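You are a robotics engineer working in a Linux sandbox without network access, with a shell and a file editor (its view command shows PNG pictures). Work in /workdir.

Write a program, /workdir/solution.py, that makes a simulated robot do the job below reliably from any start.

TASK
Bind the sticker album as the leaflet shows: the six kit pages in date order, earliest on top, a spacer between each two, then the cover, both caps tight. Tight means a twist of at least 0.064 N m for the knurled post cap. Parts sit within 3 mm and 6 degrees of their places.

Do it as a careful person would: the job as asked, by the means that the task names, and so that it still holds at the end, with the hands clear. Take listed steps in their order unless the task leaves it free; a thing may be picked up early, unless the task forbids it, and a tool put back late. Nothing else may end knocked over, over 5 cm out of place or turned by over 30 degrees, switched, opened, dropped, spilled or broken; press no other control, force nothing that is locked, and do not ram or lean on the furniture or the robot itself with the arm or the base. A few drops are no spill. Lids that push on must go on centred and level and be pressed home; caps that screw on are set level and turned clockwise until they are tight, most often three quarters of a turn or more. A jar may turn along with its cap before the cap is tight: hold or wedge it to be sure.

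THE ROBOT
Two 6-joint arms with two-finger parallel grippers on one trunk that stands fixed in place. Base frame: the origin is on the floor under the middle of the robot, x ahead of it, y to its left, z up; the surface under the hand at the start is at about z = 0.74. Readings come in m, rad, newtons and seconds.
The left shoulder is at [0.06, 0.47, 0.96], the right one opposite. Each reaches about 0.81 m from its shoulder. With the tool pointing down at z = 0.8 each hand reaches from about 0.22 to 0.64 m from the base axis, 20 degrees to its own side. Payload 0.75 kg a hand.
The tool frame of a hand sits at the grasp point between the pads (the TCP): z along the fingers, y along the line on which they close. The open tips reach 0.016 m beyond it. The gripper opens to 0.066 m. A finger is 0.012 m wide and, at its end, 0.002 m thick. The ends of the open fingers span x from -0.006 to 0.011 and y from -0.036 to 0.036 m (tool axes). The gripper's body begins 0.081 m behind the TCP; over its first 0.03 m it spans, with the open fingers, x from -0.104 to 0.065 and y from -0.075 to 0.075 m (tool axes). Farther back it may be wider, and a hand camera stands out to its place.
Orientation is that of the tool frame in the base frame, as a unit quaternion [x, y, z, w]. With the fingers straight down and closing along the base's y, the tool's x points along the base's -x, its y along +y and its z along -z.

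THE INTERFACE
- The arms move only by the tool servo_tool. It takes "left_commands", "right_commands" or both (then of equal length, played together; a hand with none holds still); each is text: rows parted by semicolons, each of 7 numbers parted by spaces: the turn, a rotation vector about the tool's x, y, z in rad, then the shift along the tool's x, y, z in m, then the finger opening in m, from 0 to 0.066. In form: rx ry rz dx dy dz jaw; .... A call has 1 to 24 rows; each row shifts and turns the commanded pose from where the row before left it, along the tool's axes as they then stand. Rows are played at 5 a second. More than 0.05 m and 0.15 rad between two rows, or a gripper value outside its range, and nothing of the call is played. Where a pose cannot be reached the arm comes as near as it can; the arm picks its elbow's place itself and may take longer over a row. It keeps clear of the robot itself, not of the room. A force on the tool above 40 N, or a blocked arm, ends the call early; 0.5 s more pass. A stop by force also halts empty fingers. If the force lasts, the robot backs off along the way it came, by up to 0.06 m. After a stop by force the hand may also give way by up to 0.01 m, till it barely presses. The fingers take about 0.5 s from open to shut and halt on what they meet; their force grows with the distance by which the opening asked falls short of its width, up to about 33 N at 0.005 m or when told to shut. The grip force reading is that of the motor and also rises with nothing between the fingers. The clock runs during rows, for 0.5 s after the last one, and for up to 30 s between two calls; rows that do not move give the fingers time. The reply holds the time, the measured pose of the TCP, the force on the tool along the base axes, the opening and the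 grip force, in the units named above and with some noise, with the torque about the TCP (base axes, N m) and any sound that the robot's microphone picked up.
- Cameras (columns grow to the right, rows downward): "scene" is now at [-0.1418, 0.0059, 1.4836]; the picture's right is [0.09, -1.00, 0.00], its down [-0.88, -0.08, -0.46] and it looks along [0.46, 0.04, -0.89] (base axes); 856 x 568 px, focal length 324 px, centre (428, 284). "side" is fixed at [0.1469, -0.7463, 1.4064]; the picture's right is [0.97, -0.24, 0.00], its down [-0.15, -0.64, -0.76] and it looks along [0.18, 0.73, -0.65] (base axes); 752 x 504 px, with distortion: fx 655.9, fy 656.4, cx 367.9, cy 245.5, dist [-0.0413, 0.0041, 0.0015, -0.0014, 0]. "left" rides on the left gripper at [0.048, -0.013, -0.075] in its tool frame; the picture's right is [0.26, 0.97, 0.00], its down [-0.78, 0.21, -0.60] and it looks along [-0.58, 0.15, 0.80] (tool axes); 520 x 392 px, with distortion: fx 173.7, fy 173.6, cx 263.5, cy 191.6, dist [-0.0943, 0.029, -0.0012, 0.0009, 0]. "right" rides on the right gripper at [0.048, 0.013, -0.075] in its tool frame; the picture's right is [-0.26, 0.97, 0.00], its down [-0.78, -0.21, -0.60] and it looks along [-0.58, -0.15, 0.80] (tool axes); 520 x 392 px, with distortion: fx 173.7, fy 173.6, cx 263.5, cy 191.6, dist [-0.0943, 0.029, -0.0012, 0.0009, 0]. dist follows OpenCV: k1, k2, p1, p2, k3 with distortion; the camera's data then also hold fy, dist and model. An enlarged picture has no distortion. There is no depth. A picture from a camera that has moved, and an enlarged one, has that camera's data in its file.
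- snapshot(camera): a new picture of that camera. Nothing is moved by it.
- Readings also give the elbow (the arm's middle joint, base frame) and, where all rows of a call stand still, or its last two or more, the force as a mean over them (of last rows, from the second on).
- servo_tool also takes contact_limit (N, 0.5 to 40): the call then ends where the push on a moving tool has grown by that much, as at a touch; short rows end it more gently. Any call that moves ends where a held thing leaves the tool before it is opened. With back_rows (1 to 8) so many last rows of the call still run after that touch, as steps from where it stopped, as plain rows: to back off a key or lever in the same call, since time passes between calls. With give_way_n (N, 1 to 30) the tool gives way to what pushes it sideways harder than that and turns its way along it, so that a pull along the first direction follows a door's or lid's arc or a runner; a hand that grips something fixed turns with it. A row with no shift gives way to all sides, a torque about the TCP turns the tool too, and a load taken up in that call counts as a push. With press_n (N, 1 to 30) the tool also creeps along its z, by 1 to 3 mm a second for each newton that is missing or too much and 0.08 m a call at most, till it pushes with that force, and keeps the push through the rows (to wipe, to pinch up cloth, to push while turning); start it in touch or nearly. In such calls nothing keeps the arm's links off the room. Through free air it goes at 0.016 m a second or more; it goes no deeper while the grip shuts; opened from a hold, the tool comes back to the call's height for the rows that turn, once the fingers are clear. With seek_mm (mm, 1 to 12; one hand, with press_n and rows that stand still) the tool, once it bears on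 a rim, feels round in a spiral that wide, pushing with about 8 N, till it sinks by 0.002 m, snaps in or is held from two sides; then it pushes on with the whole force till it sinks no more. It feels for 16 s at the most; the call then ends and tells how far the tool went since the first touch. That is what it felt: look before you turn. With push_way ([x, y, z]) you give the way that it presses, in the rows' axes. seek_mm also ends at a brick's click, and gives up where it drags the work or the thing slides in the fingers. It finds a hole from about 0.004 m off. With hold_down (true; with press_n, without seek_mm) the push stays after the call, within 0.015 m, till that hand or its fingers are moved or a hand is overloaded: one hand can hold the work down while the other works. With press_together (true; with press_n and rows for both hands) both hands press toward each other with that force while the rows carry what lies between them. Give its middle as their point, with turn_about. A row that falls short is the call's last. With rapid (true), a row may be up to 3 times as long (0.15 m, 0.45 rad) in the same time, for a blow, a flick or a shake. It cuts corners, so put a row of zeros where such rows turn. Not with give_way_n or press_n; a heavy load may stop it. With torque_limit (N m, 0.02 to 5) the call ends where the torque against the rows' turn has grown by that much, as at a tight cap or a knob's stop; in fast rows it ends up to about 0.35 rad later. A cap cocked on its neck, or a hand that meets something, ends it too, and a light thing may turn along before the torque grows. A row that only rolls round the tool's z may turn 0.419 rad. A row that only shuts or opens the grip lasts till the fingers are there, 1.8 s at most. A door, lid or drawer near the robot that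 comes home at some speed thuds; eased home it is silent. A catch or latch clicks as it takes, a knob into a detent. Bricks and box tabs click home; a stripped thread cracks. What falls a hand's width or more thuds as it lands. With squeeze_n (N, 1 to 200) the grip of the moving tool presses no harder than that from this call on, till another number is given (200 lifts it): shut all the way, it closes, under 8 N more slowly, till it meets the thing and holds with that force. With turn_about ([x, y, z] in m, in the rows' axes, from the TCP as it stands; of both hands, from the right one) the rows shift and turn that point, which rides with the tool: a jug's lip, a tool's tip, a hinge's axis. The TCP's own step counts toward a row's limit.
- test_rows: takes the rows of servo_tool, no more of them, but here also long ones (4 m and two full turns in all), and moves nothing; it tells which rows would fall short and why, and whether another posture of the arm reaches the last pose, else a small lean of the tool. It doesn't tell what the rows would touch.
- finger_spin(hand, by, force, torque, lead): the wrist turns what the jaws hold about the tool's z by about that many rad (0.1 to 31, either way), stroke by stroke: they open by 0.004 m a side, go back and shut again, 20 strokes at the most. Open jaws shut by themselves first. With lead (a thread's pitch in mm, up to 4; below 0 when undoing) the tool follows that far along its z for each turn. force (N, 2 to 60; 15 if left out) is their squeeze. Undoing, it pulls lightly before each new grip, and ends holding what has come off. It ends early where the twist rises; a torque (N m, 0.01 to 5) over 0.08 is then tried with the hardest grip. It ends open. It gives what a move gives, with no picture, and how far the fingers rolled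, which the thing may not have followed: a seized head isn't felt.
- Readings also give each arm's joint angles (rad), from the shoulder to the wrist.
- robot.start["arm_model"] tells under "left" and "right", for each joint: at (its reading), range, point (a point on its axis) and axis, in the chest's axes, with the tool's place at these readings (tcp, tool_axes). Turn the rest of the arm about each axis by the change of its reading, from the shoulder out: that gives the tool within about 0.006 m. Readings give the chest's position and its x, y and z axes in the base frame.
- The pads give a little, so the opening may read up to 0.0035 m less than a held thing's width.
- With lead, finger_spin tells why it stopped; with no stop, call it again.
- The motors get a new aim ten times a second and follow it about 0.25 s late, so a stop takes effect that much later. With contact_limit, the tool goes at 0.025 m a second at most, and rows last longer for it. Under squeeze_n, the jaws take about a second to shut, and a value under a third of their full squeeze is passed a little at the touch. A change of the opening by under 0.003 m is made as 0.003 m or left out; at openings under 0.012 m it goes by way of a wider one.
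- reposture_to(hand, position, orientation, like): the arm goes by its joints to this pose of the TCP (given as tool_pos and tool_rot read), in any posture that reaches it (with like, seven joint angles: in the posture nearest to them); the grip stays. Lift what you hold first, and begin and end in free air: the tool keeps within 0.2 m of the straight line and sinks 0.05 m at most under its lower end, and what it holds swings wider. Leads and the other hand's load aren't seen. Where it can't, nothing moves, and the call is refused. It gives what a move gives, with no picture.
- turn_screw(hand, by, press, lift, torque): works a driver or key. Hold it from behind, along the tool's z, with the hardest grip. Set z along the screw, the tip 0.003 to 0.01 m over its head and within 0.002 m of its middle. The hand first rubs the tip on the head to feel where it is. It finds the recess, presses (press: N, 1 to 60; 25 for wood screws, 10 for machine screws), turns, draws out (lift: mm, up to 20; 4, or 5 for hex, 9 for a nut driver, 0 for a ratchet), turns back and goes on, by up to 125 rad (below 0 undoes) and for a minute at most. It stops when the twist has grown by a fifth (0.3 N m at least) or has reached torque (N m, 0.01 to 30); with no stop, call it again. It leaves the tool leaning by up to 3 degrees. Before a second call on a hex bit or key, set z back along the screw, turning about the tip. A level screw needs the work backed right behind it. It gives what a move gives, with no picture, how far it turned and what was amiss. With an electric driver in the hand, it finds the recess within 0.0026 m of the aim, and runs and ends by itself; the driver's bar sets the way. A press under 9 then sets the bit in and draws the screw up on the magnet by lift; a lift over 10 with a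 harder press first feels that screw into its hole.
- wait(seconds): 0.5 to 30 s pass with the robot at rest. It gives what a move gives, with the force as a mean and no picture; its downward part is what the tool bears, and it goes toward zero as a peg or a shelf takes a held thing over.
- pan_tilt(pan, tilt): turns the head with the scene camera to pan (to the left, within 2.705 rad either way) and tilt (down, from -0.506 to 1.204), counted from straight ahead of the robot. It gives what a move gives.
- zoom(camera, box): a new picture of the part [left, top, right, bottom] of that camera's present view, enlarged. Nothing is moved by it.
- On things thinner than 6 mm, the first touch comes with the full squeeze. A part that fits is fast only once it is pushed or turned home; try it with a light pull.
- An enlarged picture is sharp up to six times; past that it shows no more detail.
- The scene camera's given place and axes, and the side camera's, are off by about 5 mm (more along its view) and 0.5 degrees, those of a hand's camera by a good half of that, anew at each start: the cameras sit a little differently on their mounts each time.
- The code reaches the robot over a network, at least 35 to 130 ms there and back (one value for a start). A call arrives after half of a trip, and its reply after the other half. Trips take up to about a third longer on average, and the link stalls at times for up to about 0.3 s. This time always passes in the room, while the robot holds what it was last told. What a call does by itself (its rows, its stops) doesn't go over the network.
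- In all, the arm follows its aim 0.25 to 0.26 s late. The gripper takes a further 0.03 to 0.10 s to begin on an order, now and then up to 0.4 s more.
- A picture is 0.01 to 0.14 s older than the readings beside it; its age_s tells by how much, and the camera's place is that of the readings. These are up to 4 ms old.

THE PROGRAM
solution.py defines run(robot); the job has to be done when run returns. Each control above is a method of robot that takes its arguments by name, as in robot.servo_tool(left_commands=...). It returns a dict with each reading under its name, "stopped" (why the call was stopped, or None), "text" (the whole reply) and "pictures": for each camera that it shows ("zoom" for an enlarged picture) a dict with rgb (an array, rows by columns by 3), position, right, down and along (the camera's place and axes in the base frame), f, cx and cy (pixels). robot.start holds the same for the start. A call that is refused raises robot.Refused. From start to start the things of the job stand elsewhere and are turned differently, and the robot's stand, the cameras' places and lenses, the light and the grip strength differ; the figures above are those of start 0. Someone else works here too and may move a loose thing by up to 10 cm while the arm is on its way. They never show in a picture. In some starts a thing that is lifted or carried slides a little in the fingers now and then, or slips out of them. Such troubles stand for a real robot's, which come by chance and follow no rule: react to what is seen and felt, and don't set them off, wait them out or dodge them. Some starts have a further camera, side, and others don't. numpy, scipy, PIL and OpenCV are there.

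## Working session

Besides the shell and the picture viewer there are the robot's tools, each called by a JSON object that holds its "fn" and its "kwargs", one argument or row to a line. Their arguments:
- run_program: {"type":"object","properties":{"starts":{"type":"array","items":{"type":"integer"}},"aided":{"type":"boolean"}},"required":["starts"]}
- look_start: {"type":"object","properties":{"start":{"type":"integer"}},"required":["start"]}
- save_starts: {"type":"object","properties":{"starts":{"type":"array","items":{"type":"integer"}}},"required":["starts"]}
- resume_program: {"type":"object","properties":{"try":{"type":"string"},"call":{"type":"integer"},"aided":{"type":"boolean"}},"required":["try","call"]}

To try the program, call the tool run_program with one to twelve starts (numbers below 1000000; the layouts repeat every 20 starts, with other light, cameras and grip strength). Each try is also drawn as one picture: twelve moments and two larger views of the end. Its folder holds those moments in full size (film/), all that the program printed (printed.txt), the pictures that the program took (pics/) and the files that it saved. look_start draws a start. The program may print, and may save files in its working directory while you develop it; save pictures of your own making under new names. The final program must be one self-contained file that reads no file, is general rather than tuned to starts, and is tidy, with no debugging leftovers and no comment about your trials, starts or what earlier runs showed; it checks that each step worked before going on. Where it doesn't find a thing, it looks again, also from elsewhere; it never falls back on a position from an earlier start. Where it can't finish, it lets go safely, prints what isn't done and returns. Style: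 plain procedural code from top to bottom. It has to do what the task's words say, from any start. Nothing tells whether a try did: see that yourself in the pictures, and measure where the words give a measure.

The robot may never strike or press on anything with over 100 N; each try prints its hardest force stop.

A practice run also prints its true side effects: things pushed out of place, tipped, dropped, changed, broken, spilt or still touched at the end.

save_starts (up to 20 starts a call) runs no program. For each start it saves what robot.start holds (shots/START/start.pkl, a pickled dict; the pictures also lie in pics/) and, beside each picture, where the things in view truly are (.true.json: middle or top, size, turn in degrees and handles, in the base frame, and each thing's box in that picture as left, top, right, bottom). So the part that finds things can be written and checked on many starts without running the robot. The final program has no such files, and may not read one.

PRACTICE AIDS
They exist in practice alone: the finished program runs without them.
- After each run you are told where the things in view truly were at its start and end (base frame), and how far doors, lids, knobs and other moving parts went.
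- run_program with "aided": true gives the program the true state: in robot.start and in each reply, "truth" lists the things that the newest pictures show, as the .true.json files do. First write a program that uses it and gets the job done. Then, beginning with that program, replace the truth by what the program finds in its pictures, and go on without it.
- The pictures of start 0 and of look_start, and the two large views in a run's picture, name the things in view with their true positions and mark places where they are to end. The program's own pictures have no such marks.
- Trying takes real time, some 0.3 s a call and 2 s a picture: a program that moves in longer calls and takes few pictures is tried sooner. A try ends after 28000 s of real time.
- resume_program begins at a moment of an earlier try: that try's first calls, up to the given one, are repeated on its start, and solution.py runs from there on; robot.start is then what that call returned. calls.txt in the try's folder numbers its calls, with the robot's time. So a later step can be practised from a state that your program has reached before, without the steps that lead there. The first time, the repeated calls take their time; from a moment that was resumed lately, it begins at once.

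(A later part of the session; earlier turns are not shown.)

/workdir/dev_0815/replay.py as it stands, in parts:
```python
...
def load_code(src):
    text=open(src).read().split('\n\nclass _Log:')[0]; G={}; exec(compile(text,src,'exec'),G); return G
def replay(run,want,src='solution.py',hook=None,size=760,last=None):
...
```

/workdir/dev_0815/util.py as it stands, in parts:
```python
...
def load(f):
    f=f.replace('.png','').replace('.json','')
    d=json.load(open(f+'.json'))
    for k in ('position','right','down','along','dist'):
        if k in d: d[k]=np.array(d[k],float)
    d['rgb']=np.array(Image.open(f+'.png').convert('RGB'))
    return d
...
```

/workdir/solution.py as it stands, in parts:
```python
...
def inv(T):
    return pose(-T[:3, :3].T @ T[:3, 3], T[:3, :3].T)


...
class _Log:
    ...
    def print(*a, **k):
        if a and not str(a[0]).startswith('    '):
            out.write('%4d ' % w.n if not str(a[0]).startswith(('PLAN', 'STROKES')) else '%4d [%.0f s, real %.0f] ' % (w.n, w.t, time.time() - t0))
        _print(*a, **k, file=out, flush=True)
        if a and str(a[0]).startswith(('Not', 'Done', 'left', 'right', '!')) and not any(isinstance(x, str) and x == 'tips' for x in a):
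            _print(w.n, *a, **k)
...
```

```bash
cd /workdir; cat dev/c_arm.py; cat dev/e_hand.py
```

```text
# ---------------------------------------------------------------- the arms
# An arm is steered by its "tips" frame: the tool's axes, at the middle between the fingertips.

JOINTS = [0, 1, 3, 4, 5, 6]
OPEN = 0.066
DOWN = np.diag([-1.0, 1.0, -1.0])
DEAD_BAND = np.array([2.5, 19.0, 8.0, 4.5, 4.5, 4.5]) * 1e-3      # half of each joint's friction lag, rad
SAG = np.array([0.0, 19.0, 8.0, 0.0, 0.0, 0.0]) * 1e-3            # the joint's mean offset from its aim
STIFFNESS = np.array([250.0, 250.0, 250.0, 28.0, 28.0, 28.0])     # N m per rad
WRIST_REACH = 0.597
LOCAL_ERROR = np.array([0.5 * MM] * 3 + [0.12 * DEG] * 3)


def make_arm(start, name):
    model = start["arm_model"][name]
    chest = np.array(start["chest position"])
    axes = np.array(model["axis"])[JOINTS]
    arm = {"name": name, "at": np.array(model["at"])[JOINTS], "range": np.array(model["range"])[JOINTS],
           "axes": axes / np.linalg.norm(axes, axis=1)[:, None], "points": np.array(model["point"])[JOINTS] + chest,
           "home": pose(chest + model["tcp"], Rotation.from_matrix(np.transpose(model["tool_axes"])).as_matrix()),
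           "way": np.zeros(6), "lag": np.array([SAG + DEAD_BAND, SAG - DEAD_BAND]), "jaw": OPEN, "held": None, "tips": pose((0.003, 0, 0.016)),
           "known": False, "parked": False}
    note_readings(arm, start)
    arm["aim"] = arm["read"]
    # Errors of the readings: joint offsets, camera mount, stand, and a rest that changes from place to place.
    arm["error"] = np.zeros(24)
    arm["doubt"] = np.diag(np.r_[[0.01] * 3, 0.03, 0.02, 0.08, [0.003] * 3, [0.008] * 3,
                                 [0.012] * 3, [0.008] * 3, LOCAL_ERROR] ** 2)
    arm["last_look"] = arm["read"]
    return arm


def forward(arm, q):
    """Tool pose and Jacobian at joint angles q."""
    T, axes, points = np.eye(4), [], []
    for axis, point, turn in zip(arm["axes"], arm["points"], rot(arm["axes"] * (q - arm["at"])[:, None])):
        axes.append(T[:3, :3] @ axis)
        points.append(apply(T, point))
        T = T @ pose(point - turn @ point, turn)
    T = T @ arm["home"]
    return T, np.vstack([np.cross(axes, T[:3, 3] - np.array(points)).T, np.transpose(axes)])


def joints_for(arm, T, q):
    for _ in range(30):
        now, J = forward(arm, q)
        miss = gap(T, now)
        if abs(miss).max() < 2e-6:
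            break
        step = np.linalg.solve(J.T @ J + 1e-7 * np.eye(6), J.T @ miss)
        q = q + step * min(1.0, 0.3 / abs(step).max())
        q[2] = max(q[2], 0.1)
    return q


def note_readings(arm, reply):
    name = arm["name"]
    arm["read"] = pose(reply[name + "_tool_pos"], Rotation.from_quat(reply[name + "_tool_rot"]).as_matrix())
    arm["q"] = joints_for(arm, arm["read"], np.array(reply[name + "_joint angles"])[JOINTS])
    arm["width"] = reply[name + "_gripper_width"]
    arm["force"] = np.array(reply[name + "_contact_force"])
    arm["torque"] = np.array(reply[name + "_torque"])


def error_map(arm, q):
    """How the errors of the readings shift and turn the tool at joint angles q."""
    T, J = forward(arm, q)
    stand = np.eye(6)
    stand[:3, 3:] = np.cross(np.eye(3), T[:3, 3] - (0.45, 0.0, MAT_Z)).T
    return np.hstack([J, np.kron(np.eye(2), T[:3, :3]), stand, np.eye(6)])


def true_tool(arm):
    return nudged(arm["read"], error_map(arm, arm["q"]) @ arm["error"])


def tips_of(arm):
    return true_tool(arm) @ arm["tips"]


def camera_of(arm):
    return true_tool(arm) @ arm["mount"]


def joints_at(arm, tips, q):
    """The joint readings at which the fingertips truly have this pose."""
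    tool = tips @ inv(arm["tips"])
    for _ in range(2):
        q = joints_for(arm, nudged(tool, -error_map(arm, q) @ arm["error"]), q)
    return q


def learn_error(arm, tool, doubt):
    """Kalman update from a true tool pose that was seen with this covariance."""
    keep = np.ones(24)
    keep[18:] = np.exp(-np.linalg.norm(gap(arm["read"], arm["last_look"]) * [1, 1, 1, 0.2, 0.2, 0.2]) / 0.1 - 0.1)
    x = arm["error"] * keep
    P = arm["doubt"] * np.outer(keep, keep) + np.diag((1 - keep ** 2) * np.r_[np.zeros(18), LOCAL_ERROR] ** 2)
    A = error_map(arm, arm["q"])
    gain = P @ A.T @ np.linalg.inv(A @ P @ A.T + doubt)
    arm["error"] = x + gain @ (gap(tool, arm["read"]) - A @ x)
    arm["doubt"] = P - gain @ A @ P
    arm["last_look"], arm["known"] = arm["read"], True


def note_move(job, arm, aim, reply):
    """Take in the reply to a move. Gives the reason if the robot stopped early."""
    for each in job["arms"]:
        note_readings(each, reply)
    arm["aim"], arm["parked"] = aim, False
    if reply["stopped"]:
        print(arm["name"], "arm stopped:", reply["stopped"])
        arm["aim"], arm["way"] = arm["read"], np.zeros(6)
    return reply["stopped"]


def send(job, arm, aims, **options):
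    """Play commanded tool poses as rows. Gives the reason if the robot stopped early."""
    for first in range(0, len(aims), 24):
        batch = [arm["aim"], *aims[first:first + 24]]
        steps = [inv(a) @ b for a, b in zip(batch, batch[1:])]
        rows = "; ".join(" ".join("%.7f" % v for v in [*rotvec(step), *step[:3, 3], arm["jaw"]]) for step in steps)
        stop = note_move(job, arm, batch[-1], job["robot"].servo_tool(**{arm["name"] + "_commands": rows}, **options))
        if stop:
            return stop
    return None


def joint_aim(arm, q, before, push=(0, 0, 0)):
    """The aim that takes the joints from before to q: it leads by their friction lag and by what gives the tool this push (N)."""
    arm["way"] = np.clip(arm["way"] + (q - before) / 0.003, -1, 1)
    lag = (arm["lag"] * (1 + np.outer([-1, 1], arm["way"])) / 2).sum(0)
    return q - lag + push @ forward(arm, q)[1][:3] / STIFFNESS


def follow(job, arm, path, push=(0, 0, 0), trim=(0, 0), grip_first=False):
    """Move through joint angles, with the aim shifted sideways by trim."""
    straightest = min(0.25, arm["q"][2] - 0.05)
    if any(q[2] < straightest or (q < arm["range"][:, 0]).any() or (q > arm["range"][:, 1] + 0.02).any() for q in path):
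        raise Setback("the %s arm does not reach there" % arm["name"])
    aims, last = [arm["aim"]] * grip_first, arm["aim"]
    for before, q in zip([arm["q"], *path], path):
        aim = flat(*trim, 0) @ forward(arm, joint_aim(arm, q, before, push))[0]
        whole = gap(aim, last)
        count = int(max(np.linalg.norm(whole[:3]) / 0.048, np.linalg.norm(whole[3:]) / 0.145)) + 1
        aims += [nudged(last, whole * (k + 1) / count) for k in range(count)]
        last = aim
    return send(job, arm, aims)


def step_to(job, arm, q):
    """Make a short move straight in the joints, which ends more exactly than rows do."""
    aim = joint_aim(arm, q, arm["q"])
    T = forward(arm, aim)[0]
    try:
        reply = job["robot"].reposture_to(hand=arm["name"], position=T[:3, 3].tolist(), like=np.insert(aim, 2, 0).tolist(),
                                          orientation=Rotation.from_matrix(T[:3, :3]).as_quat().tolist())
    except job["robot"].Refused:
        print("! refused")  #dbg
        return send(job, arm, [nudged(arm["aim"], gap(T, arm["aim"]) * share) for share in (0.33, 0.66, 1)])
    return note_move(job, arm, T, reply) or note_move(job, arm, T, job["robot"].wait(seconds=0.5))


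def line(arm, waypoints, step):
    """Joint angles along straight lines from where the fingertips are through these poses."""
    path, here, q = [], tips_of(arm), arm["q"]
    for there in waypoints:
        whole = gap(there, here)
        count = int(max(np.linalg.norm(whole[:3]) / step, np.linalg.norm(whole[3:]) / 0.11)) + 1
        for k in range(count):
            q = joints_at(arm, nudged(here, whole * (k + 1) / count), q)
            path.append(q)
        here = there
    return path


def move(job, arm, *waypoints, step=0.03):
    return follow(job, arm, line(arm, waypoints, step))


def raised(T, height):
    return nudged(T, np.array([0, 0, height, 0, 0, 0]))


def at_height(T, z):
    return raised(T, z - T[2, 3])


def settle(job, arm, tips, trust=0.8):
    """Come down to a pose with every joint sliding, which ends far more exactly than a small step does.

    In backing off for this the shoulder goes first, so that the hand doesn't dip.
    """
    q = joints_at(arm, tips, arm["q"])
    sinking = q - joints_at(arm, raised(tips, 0.010), q)
    way = np.where(abs(sinking) > 0.002, np.sign(sinking), [1, 1, -1, 1, -1, 1])
    back = sinking + way * [0.010, 0.012, 0.014, 0.020, 0.020, 0.020]
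    climb = forward(arm, q)[1][2]
    back[1] -= max(0.011 + climb @ back, 0.0) / climb[1]
    lifted = arm["q"].copy()
    lifted[1] = min(lifted[1], q[1] - back[1])
    stop = follow(job, arm, [lifted, q - back, q - back]) or step_to(job, arm, q)
    if not stop:
        arm["lag"] = arm["lag"] + trust * np.clip(arm["q"] - q, -0.03, 0.03)
    return stop


def set_jaw(job, arm, opening, **options):
    arm["jaw"] = opening
    return send(job, arm, [arm["aim"]] * 2, **options)


def leaning(yaw, pitch):
    """Tool axes with the fingers closing across the heading yaw and the wrist leaning back from it."""
    return rot([0, 0, yaw]) @ rot([0, -pitch, 0]) @ DOWN


def park(job, arm):
    if not arm["parked"]:
        here = tips_of(arm)
        side = np.sign(arm["points"][0, 1])
        move(job, arm, at_height(here, max(here[2, 3], MAT_Z + 0.11)), pose((0.27, 0.5 * side, 0.97), DOWN), step=0.04)
        arm["parked"] = True


# ---------------------------------------------------------------- the hand cameras

def finger_edges(width):
    """The outline of both fingertips in the tips frame: end, far inner edge and near outer edge."""
    rows = []
    for side in (-1, 1):
        near, far = (np.array([x, side * width / 2 / MM, 0]) for x in (5.07, -5.07))
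        for start, way, into in ((near, far - near, (0, 0, -1)), (far, 14 * np.array([-0.351, side * 0.098, -1]), (1, 0, 0)),
                                 (near + (0, side * 1.6, 0), 8 * np.array([0.197, side * 0.448, -1]), (-1, 0, 0))):
            rows += [np.r_[(start + way * share) * MM, way * 0.1 * MM, into, WOOD_EDGE] for share in (0.25, 0.5, 0.75)]
    return np.array(rows)


def find_fingertips(job, arm):
    """Measure where the fingertips lie before the hand's camera, whose mount is known only roughly."""
    step_to(job, arm, arm["q"])
    job["wide"][arm["name"]] = snapshot(job, arm["name"])
    arm["mount"] = inv(arm["read"]) @ job["wide"][arm["name"]]["read"]
    for opening in (0.045, 0.030, 0.056):
        set_jaw(job, arm, opening)
        edges = finger_edges(arm["width"])
        guess = inv(arm["mount"]) @ arm["tips"]
        view = zoom(job, arm["name"], apply(guess, corners((-0.022, 0.016, -0.012 - opening / 2, 0.012 + opening / 2), -0.004)))
        fits = [fit_edges([view], edges, guess @ flat(x, y, 0), [0.004] * 3 + [0.3 * DEG] * 3, (0.004, 0.002, 0.001), guess)
                for x in (0, -0.003, 0.003) for y in (0, -0.003, 0.003)]
        T, _, _, fitted = max(fits, key=lambda fit: fit[3].sum())
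        print(arm["name"], "tips", fitted.sum(), (arm["mount"] @ T)[:3, 3] / MM, rotvec(arm["mount"] @ T) / DEG)  #dbg
        if fitted.mean() > 0.75:
            arm["tips"] = arm["mount"] @ T
            return
    raise Unfinished("the %s fingertips were not seen" % arm["name"])


def lying(job):
    """(name, pose) of all that lies on the board."""
    return [("back", job["back"]), *job["bound"].items(), *job["parts"].items()]


def fixtures(job):
    """(name, pose) of the posts, and of the wooden blocks on which the parts lie at first."""
    return ([("post", job["back"] @ flat(0, y, 0)) for y in (-HOLE_Y, HOLE_Y)]
            + [("block", at_height(T @ flat(x * MM, 0, 0), MAT_Z)) for name, T in job["risers"] for x in RISER_BLOCKS[kind_of(name)]])


def on_riser(T):
    return abs(T[2, 3] - MAT_Z - RISER) < 1e-4


def board_colours(job):
    """Points scattered over the board and round it, and the colours that they should have."""
    spots = np.random.default_rng(0).uniform((-0.19, -0.39, 0), (0.19, 0.39, 0), (14000, 3))
    on_mat = (abs(spots[:, :2]) < MAT_HALF).all(1)
    points, colours = apply(job["board"], spots), np.where(on_mat[:, None], MAT, WOOD).astype(np.float32)
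    for name, T in lying(job):
        local = apply(inv(T), points) / MM
        colour = paint(name, local[:, 0], local[:, 1])
        painted = ~np.isnan(colour[:, 0])
        colours[painted], points[painted, 2] = colour[painted], T[2, 3] + OUTLINE[kind_of(name)][4] * MM
    return points, colours


def colour_guess(job, view, camera, pivot, blockers):
    """The pivot's rough pose in the camera's frame, from the colours of all that lies on the board."""
    points, colours = board_colours(job)
    near = np.random.default_rng(1).random(len(points)) < (0.15 / np.linalg.norm(points - camera[:3, 3], axis=1)) ** 2
    use = near & in_picture(view, project(view, apply(inv(camera), points)), -20) & ~hidden(points, camera[:3, 3], blockers)
    return search_colours(view, apply(inv(pivot), points[use][:1500]), colours[use][:1500], inv(camera) @ pivot,
                          np.array([0.007] * 3 + [3 * DEG] * 3))[0]


def look(job, arm):
    """Take a picture with the hand's camera and learn from the board in it where the hand truly is.

    Gives whether the board was made out, by edges that run both ways.
    """
    view = job["wide"][arm["name"]] = snapshot(job, arm["name"])
    arm["read"] = view["read"] @ inv(arm["mount"])
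    camera = camera_of(arm)
    pivot = pose(tips_of(arm)[:3, 3])
    blockers = [(kind_of(name), T) for name, T in lying(job)]
    if arm["held"]:
        blockers.append((kind_of(arm["held"]), tips_of(arm) @ arm["grip"]))
    edges = np.vstack(job["marks"] + [moved_edges(T, EDGES[kind_of(name)]) for name, T in job["parts"].items() if on_riser(T)])
    edges = moved_edges(inv(pivot), edges[~hidden(edges[:, :3], camera[:3, 3], blockers)])
    edges = edges[in_picture(view, project(view, apply(inv(camera) @ pivot, edges[:, :3])), -40)]
    across = abs(edges[:, 6]) > abs(edges[:, 7])
    A = error_map(arm, arm["q"])[:3]
    unsure = np.sqrt(np.trace(A @ arm["doubt"] @ A.T)) > 0.002
    expected = inv(camera) @ pivot
    guess = expected if arm["known"] else colour_guess(job, view, camera, pivot, blockers)
    best, best_score, best_share = None, 0, 0
    for x, y in sorted([(x, y) for x in (0, -0.006, 0.006) for y in (0, -0.006, 0.006)], key=np.linalg.norm):
        T, doubt, shown, fitted = fit_edges([view], edges, guess @ flat(x, y, 0), [0.005] * 3 + [2 * DEG] * 3, (0.004, 0.002, 0.0012), guess)
        share = min((fitted & way).sum() / ((shown & way).sum() + 6) for way in (across, ~across))
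        score = share + 2 * fitted.sum() / (shown.sum() + 12) - (not unsure) * np.linalg.norm(gap(T, guess)[:3]) / 0.04
        if score > best_score:
            best, best_score, best_share = (pivot @ inv(T) @ inv(arm["mount"]), doubt), score, share
            note = ((x, y), [(int((shown & way).sum()), int((fitted & way).sum())) for way in (across, ~across)])  #dbg
        if best_share > (0.6 if unsure else 0.45):
            break
    print("  look", arm["name"], "%.2f" % best_share, unsure, best and note, "moved", best and (gap(best[0] @ arm["tips"], tips_of(arm)) / UNITS).round(1), "sd", best and (np.sqrt(np.diag(best[1])) / UNITS).round(2))  #dbg
    if best_share > 0.3:
        learn_error(arm, best[0], 4 * best[1] + np.diag([0.1 * MM] * 3 + [0.03 * DEG] * 3) ** 2)
    return best_share > 0.3


def search(job, wanted):
    """Look for a part that the scene camera misses with the hands' cameras, from over each half of the board."""
    for arm in job["arms"]:
        park(job, arm)
    for arm, side in zip(job["arms"], (1, -1)):
        move(job, arm, job["board"] @ pose((-0.1, 0.15 * side, 0.22), leaning(0, 12 * DEG)))
        look(job, arm)
        views = board_pictures(job, arm["name"], camera_of(arm))
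        T = fit_board(job, views, camera_of(arm), [0.005] * 3 + [DEG] * 3)
        park(job, arm)
        if T is not None:
            found = find_parts(job, views, job["board"] @ inv(T))
            job["parts"].update({name: U for name, U in found.items() if name.split()[0] == wanted})


def fit_near(views, camera, name, T, spread, pivot=0.0):
    """Pose of a part that lies or is held about at T, seen from close by, and the share of its edges that fit.

    The spread is that of shifts along the part's axes and of turns about the point at x = pivot.
    """
    kind, offset = kind_of(name), flat(pivot, 0, 0)
    guess = inv(camera) @ T @ offset
    if kind in ("spacer", "crosswise", "cap"):
        edges, reaches, views = EDGES["shaded spacer" if kind == "spacer" else kind], (0.0012, 0.0008, 0.0005), views[-1:]
        upward = np.cross(inv(guess)[:3, 3], (0, 1, 0))
        variant = np.array([0, 1.7 * MM, 0, 0, 0, 0] if spread[1] > MM else [0, 0, 0, 0, 1.7 * spread[4], 0])
        starts = [guess @ pose(shift * upward / np.linalg.norm(upward) + way * variant[:3], way * variant[3:])
                  for shift in np.linspace(-0.005, 0.005, 19) for way in (0, -1, 1)]
    else:
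        edges, reaches = EDGES[kind], (0.002, 0.001, 0.0007)
        x0, x1, y0, y1, top = OUTLINE[kind]
        spots = np.random.default_rng(0).uniform((x0, y0, top), (x1, y1, top), (1000, 3))
        colours = paint(name, spots[:, 0], spots[:, 1])
        painted = ~np.isnan(colours[:, 0])
        starts = [guess, search_colours(views[0], apply(inv(offset), spots[painted] * MM), colours[painted], guess, np.array(spread), 10)[0]]
    fits = [fit_edges(views, moved_edges(inv(offset), edges), start, spread, reaches, guess) for start in starts]
    U, _, shown, fitted = max(fits, key=lambda fit: fit[3].sum())
    return camera @ U @ inv(offset), fitted.sum() / max(shown.sum(), 0.4 * len(edges))


def fit_stray(job, view, camera, T):
    """Pose of a spacer that may lie at any height and slant, and the share of its edges that fit.

    T is how the scene camera saw it, which is right but for depth: each try slides its points along that camera's line of sight.
    """
    ray = inv(T)[:3, :3] @ (T[:3, 3] - job["scene"][:3, 3])
    ray /= np.linalg.norm(ray)
    along = np.outer(ray, ray)
    spread = block_diag(0.01 ** 2 * along + 0.002 ** 2 * np.eye(3), (12 * DEG) ** 2 * (np.eye(3) - along) + (3 * DEG) ** 2 * np.eye(3))
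    fits = []
    for z in np.arange(0, 0.028, 0.003):
        for roll in np.array([0, -10, 10, -20, 20]) * DEG:
            for pitch in np.array([0, -20, 20]) * DEG:
                guess = inv(camera) @ T @ pose(ray * (MAT_Z + z - T[2, 3]) / (T[2, :3] @ ray), np.cross((pitch, roll, 0), ray))
                fits.append(fit_edges([view], EDGES["spacer"], guess, spread, (0.003, 0.0015, 0.0008)))
    best = sorted(fits, key=lambda fit: -fit[3].sum())[:12]
    fits = [fit_edges([view], EDGES["shaded spacer"], fit[0], spread, (0.0012, 0.0008, 0.0005)) for fit in best]
    U, _, _, fitted = max(fits, key=lambda fit: fit[3].sum())
    return camera @ U, fitted.mean()
```

```bash
cd /workdir; cat > tmp/p18.py <<'E'
import sys,pickle,time; sys.path.insert(0,'dev')
import replay,util,numpy as np
np.set_printoptions(precision=4,suppress=True,linewidth=200)
job=pickle.load(open('runs/044_start3118/job.pkl','rb'))
G=replay.load_code('solution.py'); inv=G['inv']
goal=G['raised'](job['back'],.004); print(job['back'][:3,3], job['board'][:3,3])
poses,awk=G['grips']('spacer')
for arm in job['arms']:
    print(arm['name'],'err',arm['error'],'tips',arm['tips'][:3,3],arm['points'][1])
    for h in (0,0.035):
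        tips=G['raised'](goal,h)@poses
        wrist = (tips @ inv(arm["tips"]) @ (0, 0, -0.1997, 1))[:, :3] - arm["error"][12:15] - arm["points"][1]
        print(np.linalg.norm(wrist,axis=1).reshape(2,-1)[:,8:]*1000); print(G['strain'](job,arm,tips,True).reshape(2,-1)[:,8:])
E
python3 tmp/p18.py; python3 - <<'E'
import pickle,glob
for r in ['runs/044_start3118','runs/043_start2018']+glob.glob('runs/0[34]*_start[135]8'):
    try:
        s,L=pickle.load(open(r+'/log.pkl','rb')); print(r,s['chest position'] if 'chest position' in s else [k for k in s],s['arm_model']['left'][0] if isinstance(s['arm_model']['left'],list) else '')
    except Exception as e: print(r,e)
E
grep -h tips runs/043_start*/debug.txt
```

```text
[0.62 0.02 0.75] [0.49 0.07 0.75]
left err [0. 0. 0. 0. 0. 0. 0. 0. 0. 0. 0. 0. 0. 0. 0. 0. 0. 0. 0. 0. 0. 0. 0. 0.] tips [ 0.   -0.    0.01] [0.06 0.47 0.96]
[[651.87 644.52 637.49 630.81 624.51 618.62 613.16 608.17 603.67]
 [649.65 642.33 635.32 628.67 622.39 616.52 611.09 606.12 601.64]]
[[inf inf inf inf inf inf inf inf inf]
 [inf inf inf inf inf inf inf inf inf]]
[[652.21 644.61 637.29 630.29 623.63 617.35 611.47 606.02 601.03]
 [650.   642.42 635.12 628.14 621.5  615.24 609.38 603.96 598.99]]
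[[inf inf inf inf inf inf inf inf inf]
 [inf inf inf inf inf inf inf inf inf]]
right err [0. 0. 0. 0. 0. 0. 0. 0. 0. 0. 0. 0. 0. 0. 0. 0. 0. 0. 0. 0. 0. 0. 0. 0.] tips [0.   0.   0.02] [ 0.06 -0.47  0.96]
[[684.1  677.16 670.54 664.27 658.36 652.85 647.77 643.14 638.97]
 [682.05 675.14 668.55 662.29 656.42 650.93 645.88 641.27 637.13]]
[[inf inf inf inf inf inf inf inf inf]
 [inf inf inf inf inf inf inf inf inf]]
[[684.62 677.43 670.53 663.94 657.69 651.81 646.32 641.24 636.61]
 [682.57 675.41 668.54 661.97 655.75 649.89 644.42 639.37 634.76]]
[[inf inf inf inf inf inf inf inf inf]
 [inf inf inf inf inf inf inf inf inf]]
runs/044_start3118 [-0.0001, -0.0, 0.9599] 
runs/043_start2018 [-0.0, 0.0001, 0.9601] 
runs/037_start58 [0.0, -0.0, 0.9599] 
runs/036_start38 [-0.0, -0.0002, 0.96] 
runs/038_start58 [0.0, -0.0, 0.9599] 
runs/035_start38 [-0.0, -0.0002, 0.96] 
runs/034_start38 [-0.0, -0.0002, 0.96] 
   6 left tips 18 [ 2.38  2.88 15.08] [-0.04  0.    0.14]
  12 right tips 18 [ 4.56 -0.46 17.33] [-0.24  0.04  0.12]
   6 left tips 18 [ 3.85  2.19 22.08] [-0.08 -0.01  0.2 ]
  12 right tips 18 [ 5.04  2.15 17.95] [-0.11  0.03  0.05]
   6 left tips 18 [ 8.02 -3.13 10.77] [ 0.21 -0.02 -0.08]
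  12 right tips 18 [ 5.59 -1.79 13.96] [ 0.09 -0.02 -0.09]
   6 left tips 18 [ 4.38 -1.17 15.83] [ 0.11 -0.    0.06]
  12 right tips 18 [ 5.38  1.5  15.17] [-0.05 -0.01 -0.07]
   6 left tips 18 [ 7.72  0.04 17.93] [-0.06  0.05  0.28]
  12 right tips 18 [ 0.43 -1.11 20.59] [-0.17  0.03  0.06]
   6 left tips 18 [ 3.8  -0.7  18.56] [-0.03  0.    0.31]
  12 right tips 18 [ 4.32  1.6  16.57] [-0.13  0.02  0.04]
   6 left tips 18 [ 5.83  0.37 15.45] [0.1  0.02 0.13]
  12 right tips 18 [ 5.73  4.87 13.8 ] [-0.16  0.04 -0.15]
   6 left tips 17 [ 2.92 -2.31 15.66] [0.15 0.05 0.01]
  12 right tips 18 [ 2.11 -2.06 19.97] [ 0.1  -0.02 -0.16]
```

```bash
cd /workdir; cat > tmp/p18.py <<'E'
import sys,pickle,time,glob,json; sys.path.insert(0,'dev')
import replay,util,numpy as np
job=pickle.load(open('runs/044_start3118/job.pkl','rb'))
print(job['back'][:3,3].tolist(), job['board'][:3,3].tolist(), job['back'][1,0]*57.3)
E
python3 tmp/p18.py; ls runs/044_start3118/pics | head; ls runs/044_start3118/film | head -3; grep -h "direct yaws" runs/0*_start{18,38,58,2018}/debug.txt | grep spacer | cut -c1-150; cat runs/044_start3118/calls.txt | head -5; ls shots | head -50
```

```text
[0.6215341248934609, 0.02279775703977028, 0.749] [0.4930994903729917, 0.06842170530812497, 0.749] -0.7228905561818624
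000_left.json
000_left.png
000_right.json
000_right.png
000_scene.json
000_scene.png
000_side.json
000_side.png
004_left.json
004_left.png
00_0s.png
01_5s.png
02_11s.png
  59 [82 s, real 136] PLAN spacer 0 left cost 19.6 x -3 pitch 48 direct yaws -0 -0 d 586
 100 [138 s, real 233] PLAN spacer 0 left cost 22.4 x -3 pitch 48 direct yaws 0 -0 d 585
 198 [278 s, real 460] PLAN spacer 0 left cost 17.9 x -3 pitch 48 direct yaws 0 -0 d 585
 283 [384 s, real 665] PLAN spacer 0 left cost 17.4 x -3 pitch 48 direct yaws -0 -0 d 585
 320 [432 s, real 771] PLAN spacer 0 left cost 21.1 x -3 pitch 48 direct yaws -0 -0 d 584
 366 [488 s, real 907] PLAN spacer 0 left cost 25.6 x -3 pitch 48 direct yaws -0 -0 d 585
 407 [539 s, real 1018] PLAN spacer 0 left cost 29.6 x -3 pitch 48 direct yaws -1 -0 d 585
 444 [588 s, real 1127] PLAN spacer 0 left cost 33.5 x -3 pitch 48 direct yaws -1 -0 d 585
 479 [635 s, real 1227] PLAN spacer 0 left cost 37.4 x -3 pitch 48 direct yaws -1 -0 d 585
 561 [741 s, real 1428] PLAN spacer 0 left cost 17.0 x -3 pitch 48 direct yaws 0 -0 d 585
 607 [795 s, real 1520] PLAN spacer 0 left cost 21.1 x -3 pitch 48 direct yaws -0 -0 d 585
 620 [823 s, real 1570] PLAN spacer 0 left cost 28.3 x -3 pitch 45 direct yaws -15 -0 d 590
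 655 [869 s, real 1654] PLAN spacer 0 left cost 32.7 x -3 pitch 45 direct yaws -15 -0 d 590
 672 [897 s, real 1710] PLAN spacer 0 left cost 33.7 x -3 pitch 45 direct yaws -16 -0 d 590
 723 [965 s, real 1851] PLAN spacer 0 left cost 25.3 x -3 pitch 48 direct yaws -0 -0 d 585
 759 [1010 s, real 1963] PLAN spacer 0 left cost 29.4 x -3 pitch 48 direct yaws -1 -0 d 585
 872 [1159 s, real 2278] PLAN spacer 0 left cost 17.1 x -3 pitch 48 direct yaws -0 -0 d 585
 921 [1218 s, real 2443] PLAN spacer 0 left cost 21.1 x -3 pitch 48 direct yaws -1 -0 d 585
  63 [75 s, real 105] PLAN spacer 0 left cost 19.2 x -3 pitch 48 direct yaws -0 -0 d 585
 103 [121 s, real 183] PLAN spacer 0 left cost 22.9 x -3 pitch 48 direct yaws -0 -0 d 585
 147 [170 s, real 271] PLAN spacer 0 left cost 26.9 x -3 pitch 48 direct yaws -0 -0 d 585
 184 [227 s, real 369] PLAN spacer 0 left cost 26.8 x -3 pitch 48 direct yaws 0 -0 d 585
 226 [276 s, real 452] PLAN spacer 0 left cost 30.9 x -3 pitch 48 direct yaws 0 -0 d 585
 268 [326 s, real 556] PLAN spacer 0 left cost 34.8 x -3 pitch 48 direct yaws -0 -0 d 585
 385 [466 s, real 805] PLAN spacer 0 left cost 17.8 x -3 pitch 48 direct yaws -0 -0 d 585
 402 [494 s, real 854] PLAN spacer 0 left cost 17.8 x -3 pitch 48 direct yaws -1 -0 d 585
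 454 [547 s, real 971] PLAN spacer 0 left cost 21.7 x -3 pitch 48 direct yaws -1 -0 d 585
 496 [596 s, real 1066] PLAN spacer 0 left cost 25.7 x -3 pitch 48 direct yaws -2 -0 d 585
 549 [653 s, real 1185] PLAN spacer 0 left cost 29.8 x -3 pitch 48 direct yaws -2 -0 d 585
 589 [698 s, real 1268] PLAN spacer 0 left cost 33.7 x -3 pitch 48 direct yaws -2 -0 d 585
 635 [748 s, real 1344] PLAN spacer 0 left cost 37.8 x -3 pitch 48 direct yaws -2 -0 d 585
 675 [794 s, real 1412] PLAN spacer 0 left cost 41.9 x -3 pitch 48 direct yaws -3 -0 d 585
 722 [845 s, real 1496] PLAN spacer 0 left cost 45.8 x -3 pitch 48 direct yaws -3 -0 d 585
 807 [939 s, real 1635] PLAN spacer 0 left cost 18.0 x -3 pitch 48 direct yaws -0 -0 d 585
 848 [985 s, real 1712] PLAN spacer 0 left cost 22.0 x -3 pitch 48 direct yaws -1 -0 d 585
 904 [1043 s, real 1835] PLAN spacer 0 left cost 26.0 x -3 pitch 48 direct yaws -1 -0 d 585
 914 [1064 s, real 1871] PLAN spacer 0 left cost 26.0 x -3 pitch 48 direct yaws -1 -0 d 585
 924 [1084 s, real 1911] PLAN spacer 0 left cost 26.0 x -3 pitch 48 direct yaws -1 -0 d 585
 934 [1105 s, real 1948] PLAN spacer 0 left cost 25.9 x -3 pitch 48 direct yaws -1 -0 d 585
1025 [1204 s, real 2184] PLAN spacer 0 left cost 17.7 x -3 pitch 48 direct yaws 1 -0 d 586
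1081 [1262 s, real 2327] PLAN spacer 0 left cost 21.6 x -3 pitch 48 direct yaws 1 -0 d 585
1099 [1290 s, real 2379] PLAN spacer 0 left cost 21.7 x -3 pitch 48 direct yaws 2 -0 d 586
1147 [1341 s, real 2493] PLAN spacer 0 left cost 25.6 x -3 pitch 48 direct yaws 1 -0 d 585
1164 [1368 s, real 2554] PLAN spacer 0 left cost 25.6 x -3 pitch 48 direct yaws -0 -0 d 585
1282 [1506 s, real 2867] PLAN spacer 0 left cost 17.4 x -3 pitch 48 direct yaws -0 -0 d 585
1323 [1553 s, real 2963] PLAN spacer 0 left cost 21.3 x -3 pitch 48 direct yaws -0 -0 d 585
1367 [1602 s, real 3077] PLAN spacer 0 left cost 25.2 x -3 pitch 48 direct yaws -1 -0 d 585
1417 [1657 s, real 3197] PLAN spacer 0 left cost 29.2 x -3 pitch 48 direct yaws -1 -0 d 585
1459 [1706 s, real 3298] PLAN spacer 0 left cost 33.1 x -3 pitch 48 direct yaws -2 -0 d 585
1497 [1751 s, real 3402] PLAN spacer 0 left cost 37.1 x -3 pitch 48 direct yaws -1 -0 d 585
1552 [1808 s, real 3560] PLAN spacer 0 left cost 41.0 x -3 pitch 48 direct yaws -1 -0 d 585
1592 [1870 s, real 3717] PLAN spacer 0 left cost 41.0 x -3 pitch 48 direct yaws -0 -0 d 585
  72 [85 s, real 180] PLAN spacer 0 left cost 18.4 x -3 pitch 48 direct yaws -20 -0 d 585
  90 [115 s, real 235] PLAN spacer 0 left cost 18.0 x -3 pitch 48 direct yaws -20 -0 d 585
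 108 [144 s, real 286] PLAN spacer 0 left cost 18.1 x -3 pitch 48 direct yaws -19 -0 d 585
 239 [302 s, real 574] PLAN spacer 0 left cost 17.1 x -3 pitch 48 direct yaws -20 -0 d 585
 363 [439 s, real 813] PLAN spacer 0 left cost 16.6 x -3 pitch 48 direct yaws 30 -0 d 585
  84 [94 s, real 174] PLAN spacer 0 left cost 19.8 x -3 pitch 48 direct yaws 30 0 d 587
 234 [270 s, real 519] PLAN spacer 0 left cost 19.4 x -3 pitch 48 direct yaws 30 0 d 587
 337 [386 s, real 761] PLAN spacer 0 left cost 18.9 x -3 pitch 48 direct yaws 30 0 d 587
 457 [540 s, real 1073] PLAN spacer 0 left cost 19.0 x -3 pitch 48 direct yaws -20 0 d 587
 582 [696 s, real 1374] PLAN spacer 0 left cost 18.6 x -3 pitch 48 direct yaws -20 0 d 587
  82 [94 s, real 158] PLAN spacer 0 left cost 19.2 x -3 pitch 48 direct yaws -21 -1 d 586
 222 [263 s, real 450] PLAN spacer 0 left cost 17.0 x -3 pitch 48 direct yaws -21 -1 d 585
 332 [390 s, real 676] PLAN spacer 0 left cost 16.7 x -3 pitch 48 direct yaws 29 -1 d 585
 451 [524 s, real 919] PLAN spacer 0 left cost 17.3 x -3 pitch 48 direct yaws 29 -1 d 586
  51 [749 s, real 138] PLAN spacer 0 left cost 17.2 x -3 pitch 48 direct yaws 29 -1 d 586
  87 [99 s, real 210] PLAN spacer 0 left cost 18.7 x -3 pitch 48 direct yaws -20 -0 d 586
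 277 [335 s, real 654] PLAN spacer 0 left cost 16.9 x -3 pitch 48 direct yaws -20 -0 d 585
 406 [480 s, real 923] PLAN spacer 0 left cost 16.3 x -3 pitch 48 direct yaws 30 -0 d 585
 571 [680 s, real 1314] PLAN spacer 0 left cost 16.1 x -3 pitch 48 direct yaws 30 -0 d 585
 742 [880 s, real 1695] PLAN spacer 0 left cost 15.8 x -3 pitch 48 direct yaws 30 -0 d 585
1 2.2 s servo_tool
2 3.0 s reposture_to
3 4.0 s wait
4 4.1 s snapshot
5 5.3 s servo_tool
0
1
10
11
12
13
14
15
16
17
18
19
2
3
4
5
6
7
8
9
```

{"fn": "save_starts", "kwargs": {
  "starts": [18,38,58,2018,3118]
}}

```text
shots/18: start.pkl, pics/000_scene.true.json, pics/000_right.true.json, pics/000_left.true.json, pics/000_side.true.json
shots/38: start.pkl, pics/000_scene.true.json, pics/000_right.true.json, pics/000_left.true.json, pics/000_side.true.json
shots/58: start.pkl, pics/000_scene.true.json, pics/000_right.true.json, pics/000_left.true.json, pics/000_side.true.json
shots/2018: start.pkl, pics/000_scene.true.json, pics/000_right.true.json, pics/000_left.true.json, pics/000_side.true.json
shots/3118: start.pkl, pics/000_scene.true.json, pics/000_right.true.json, pics/000_left.true.json, pics/000_side.true.json
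```

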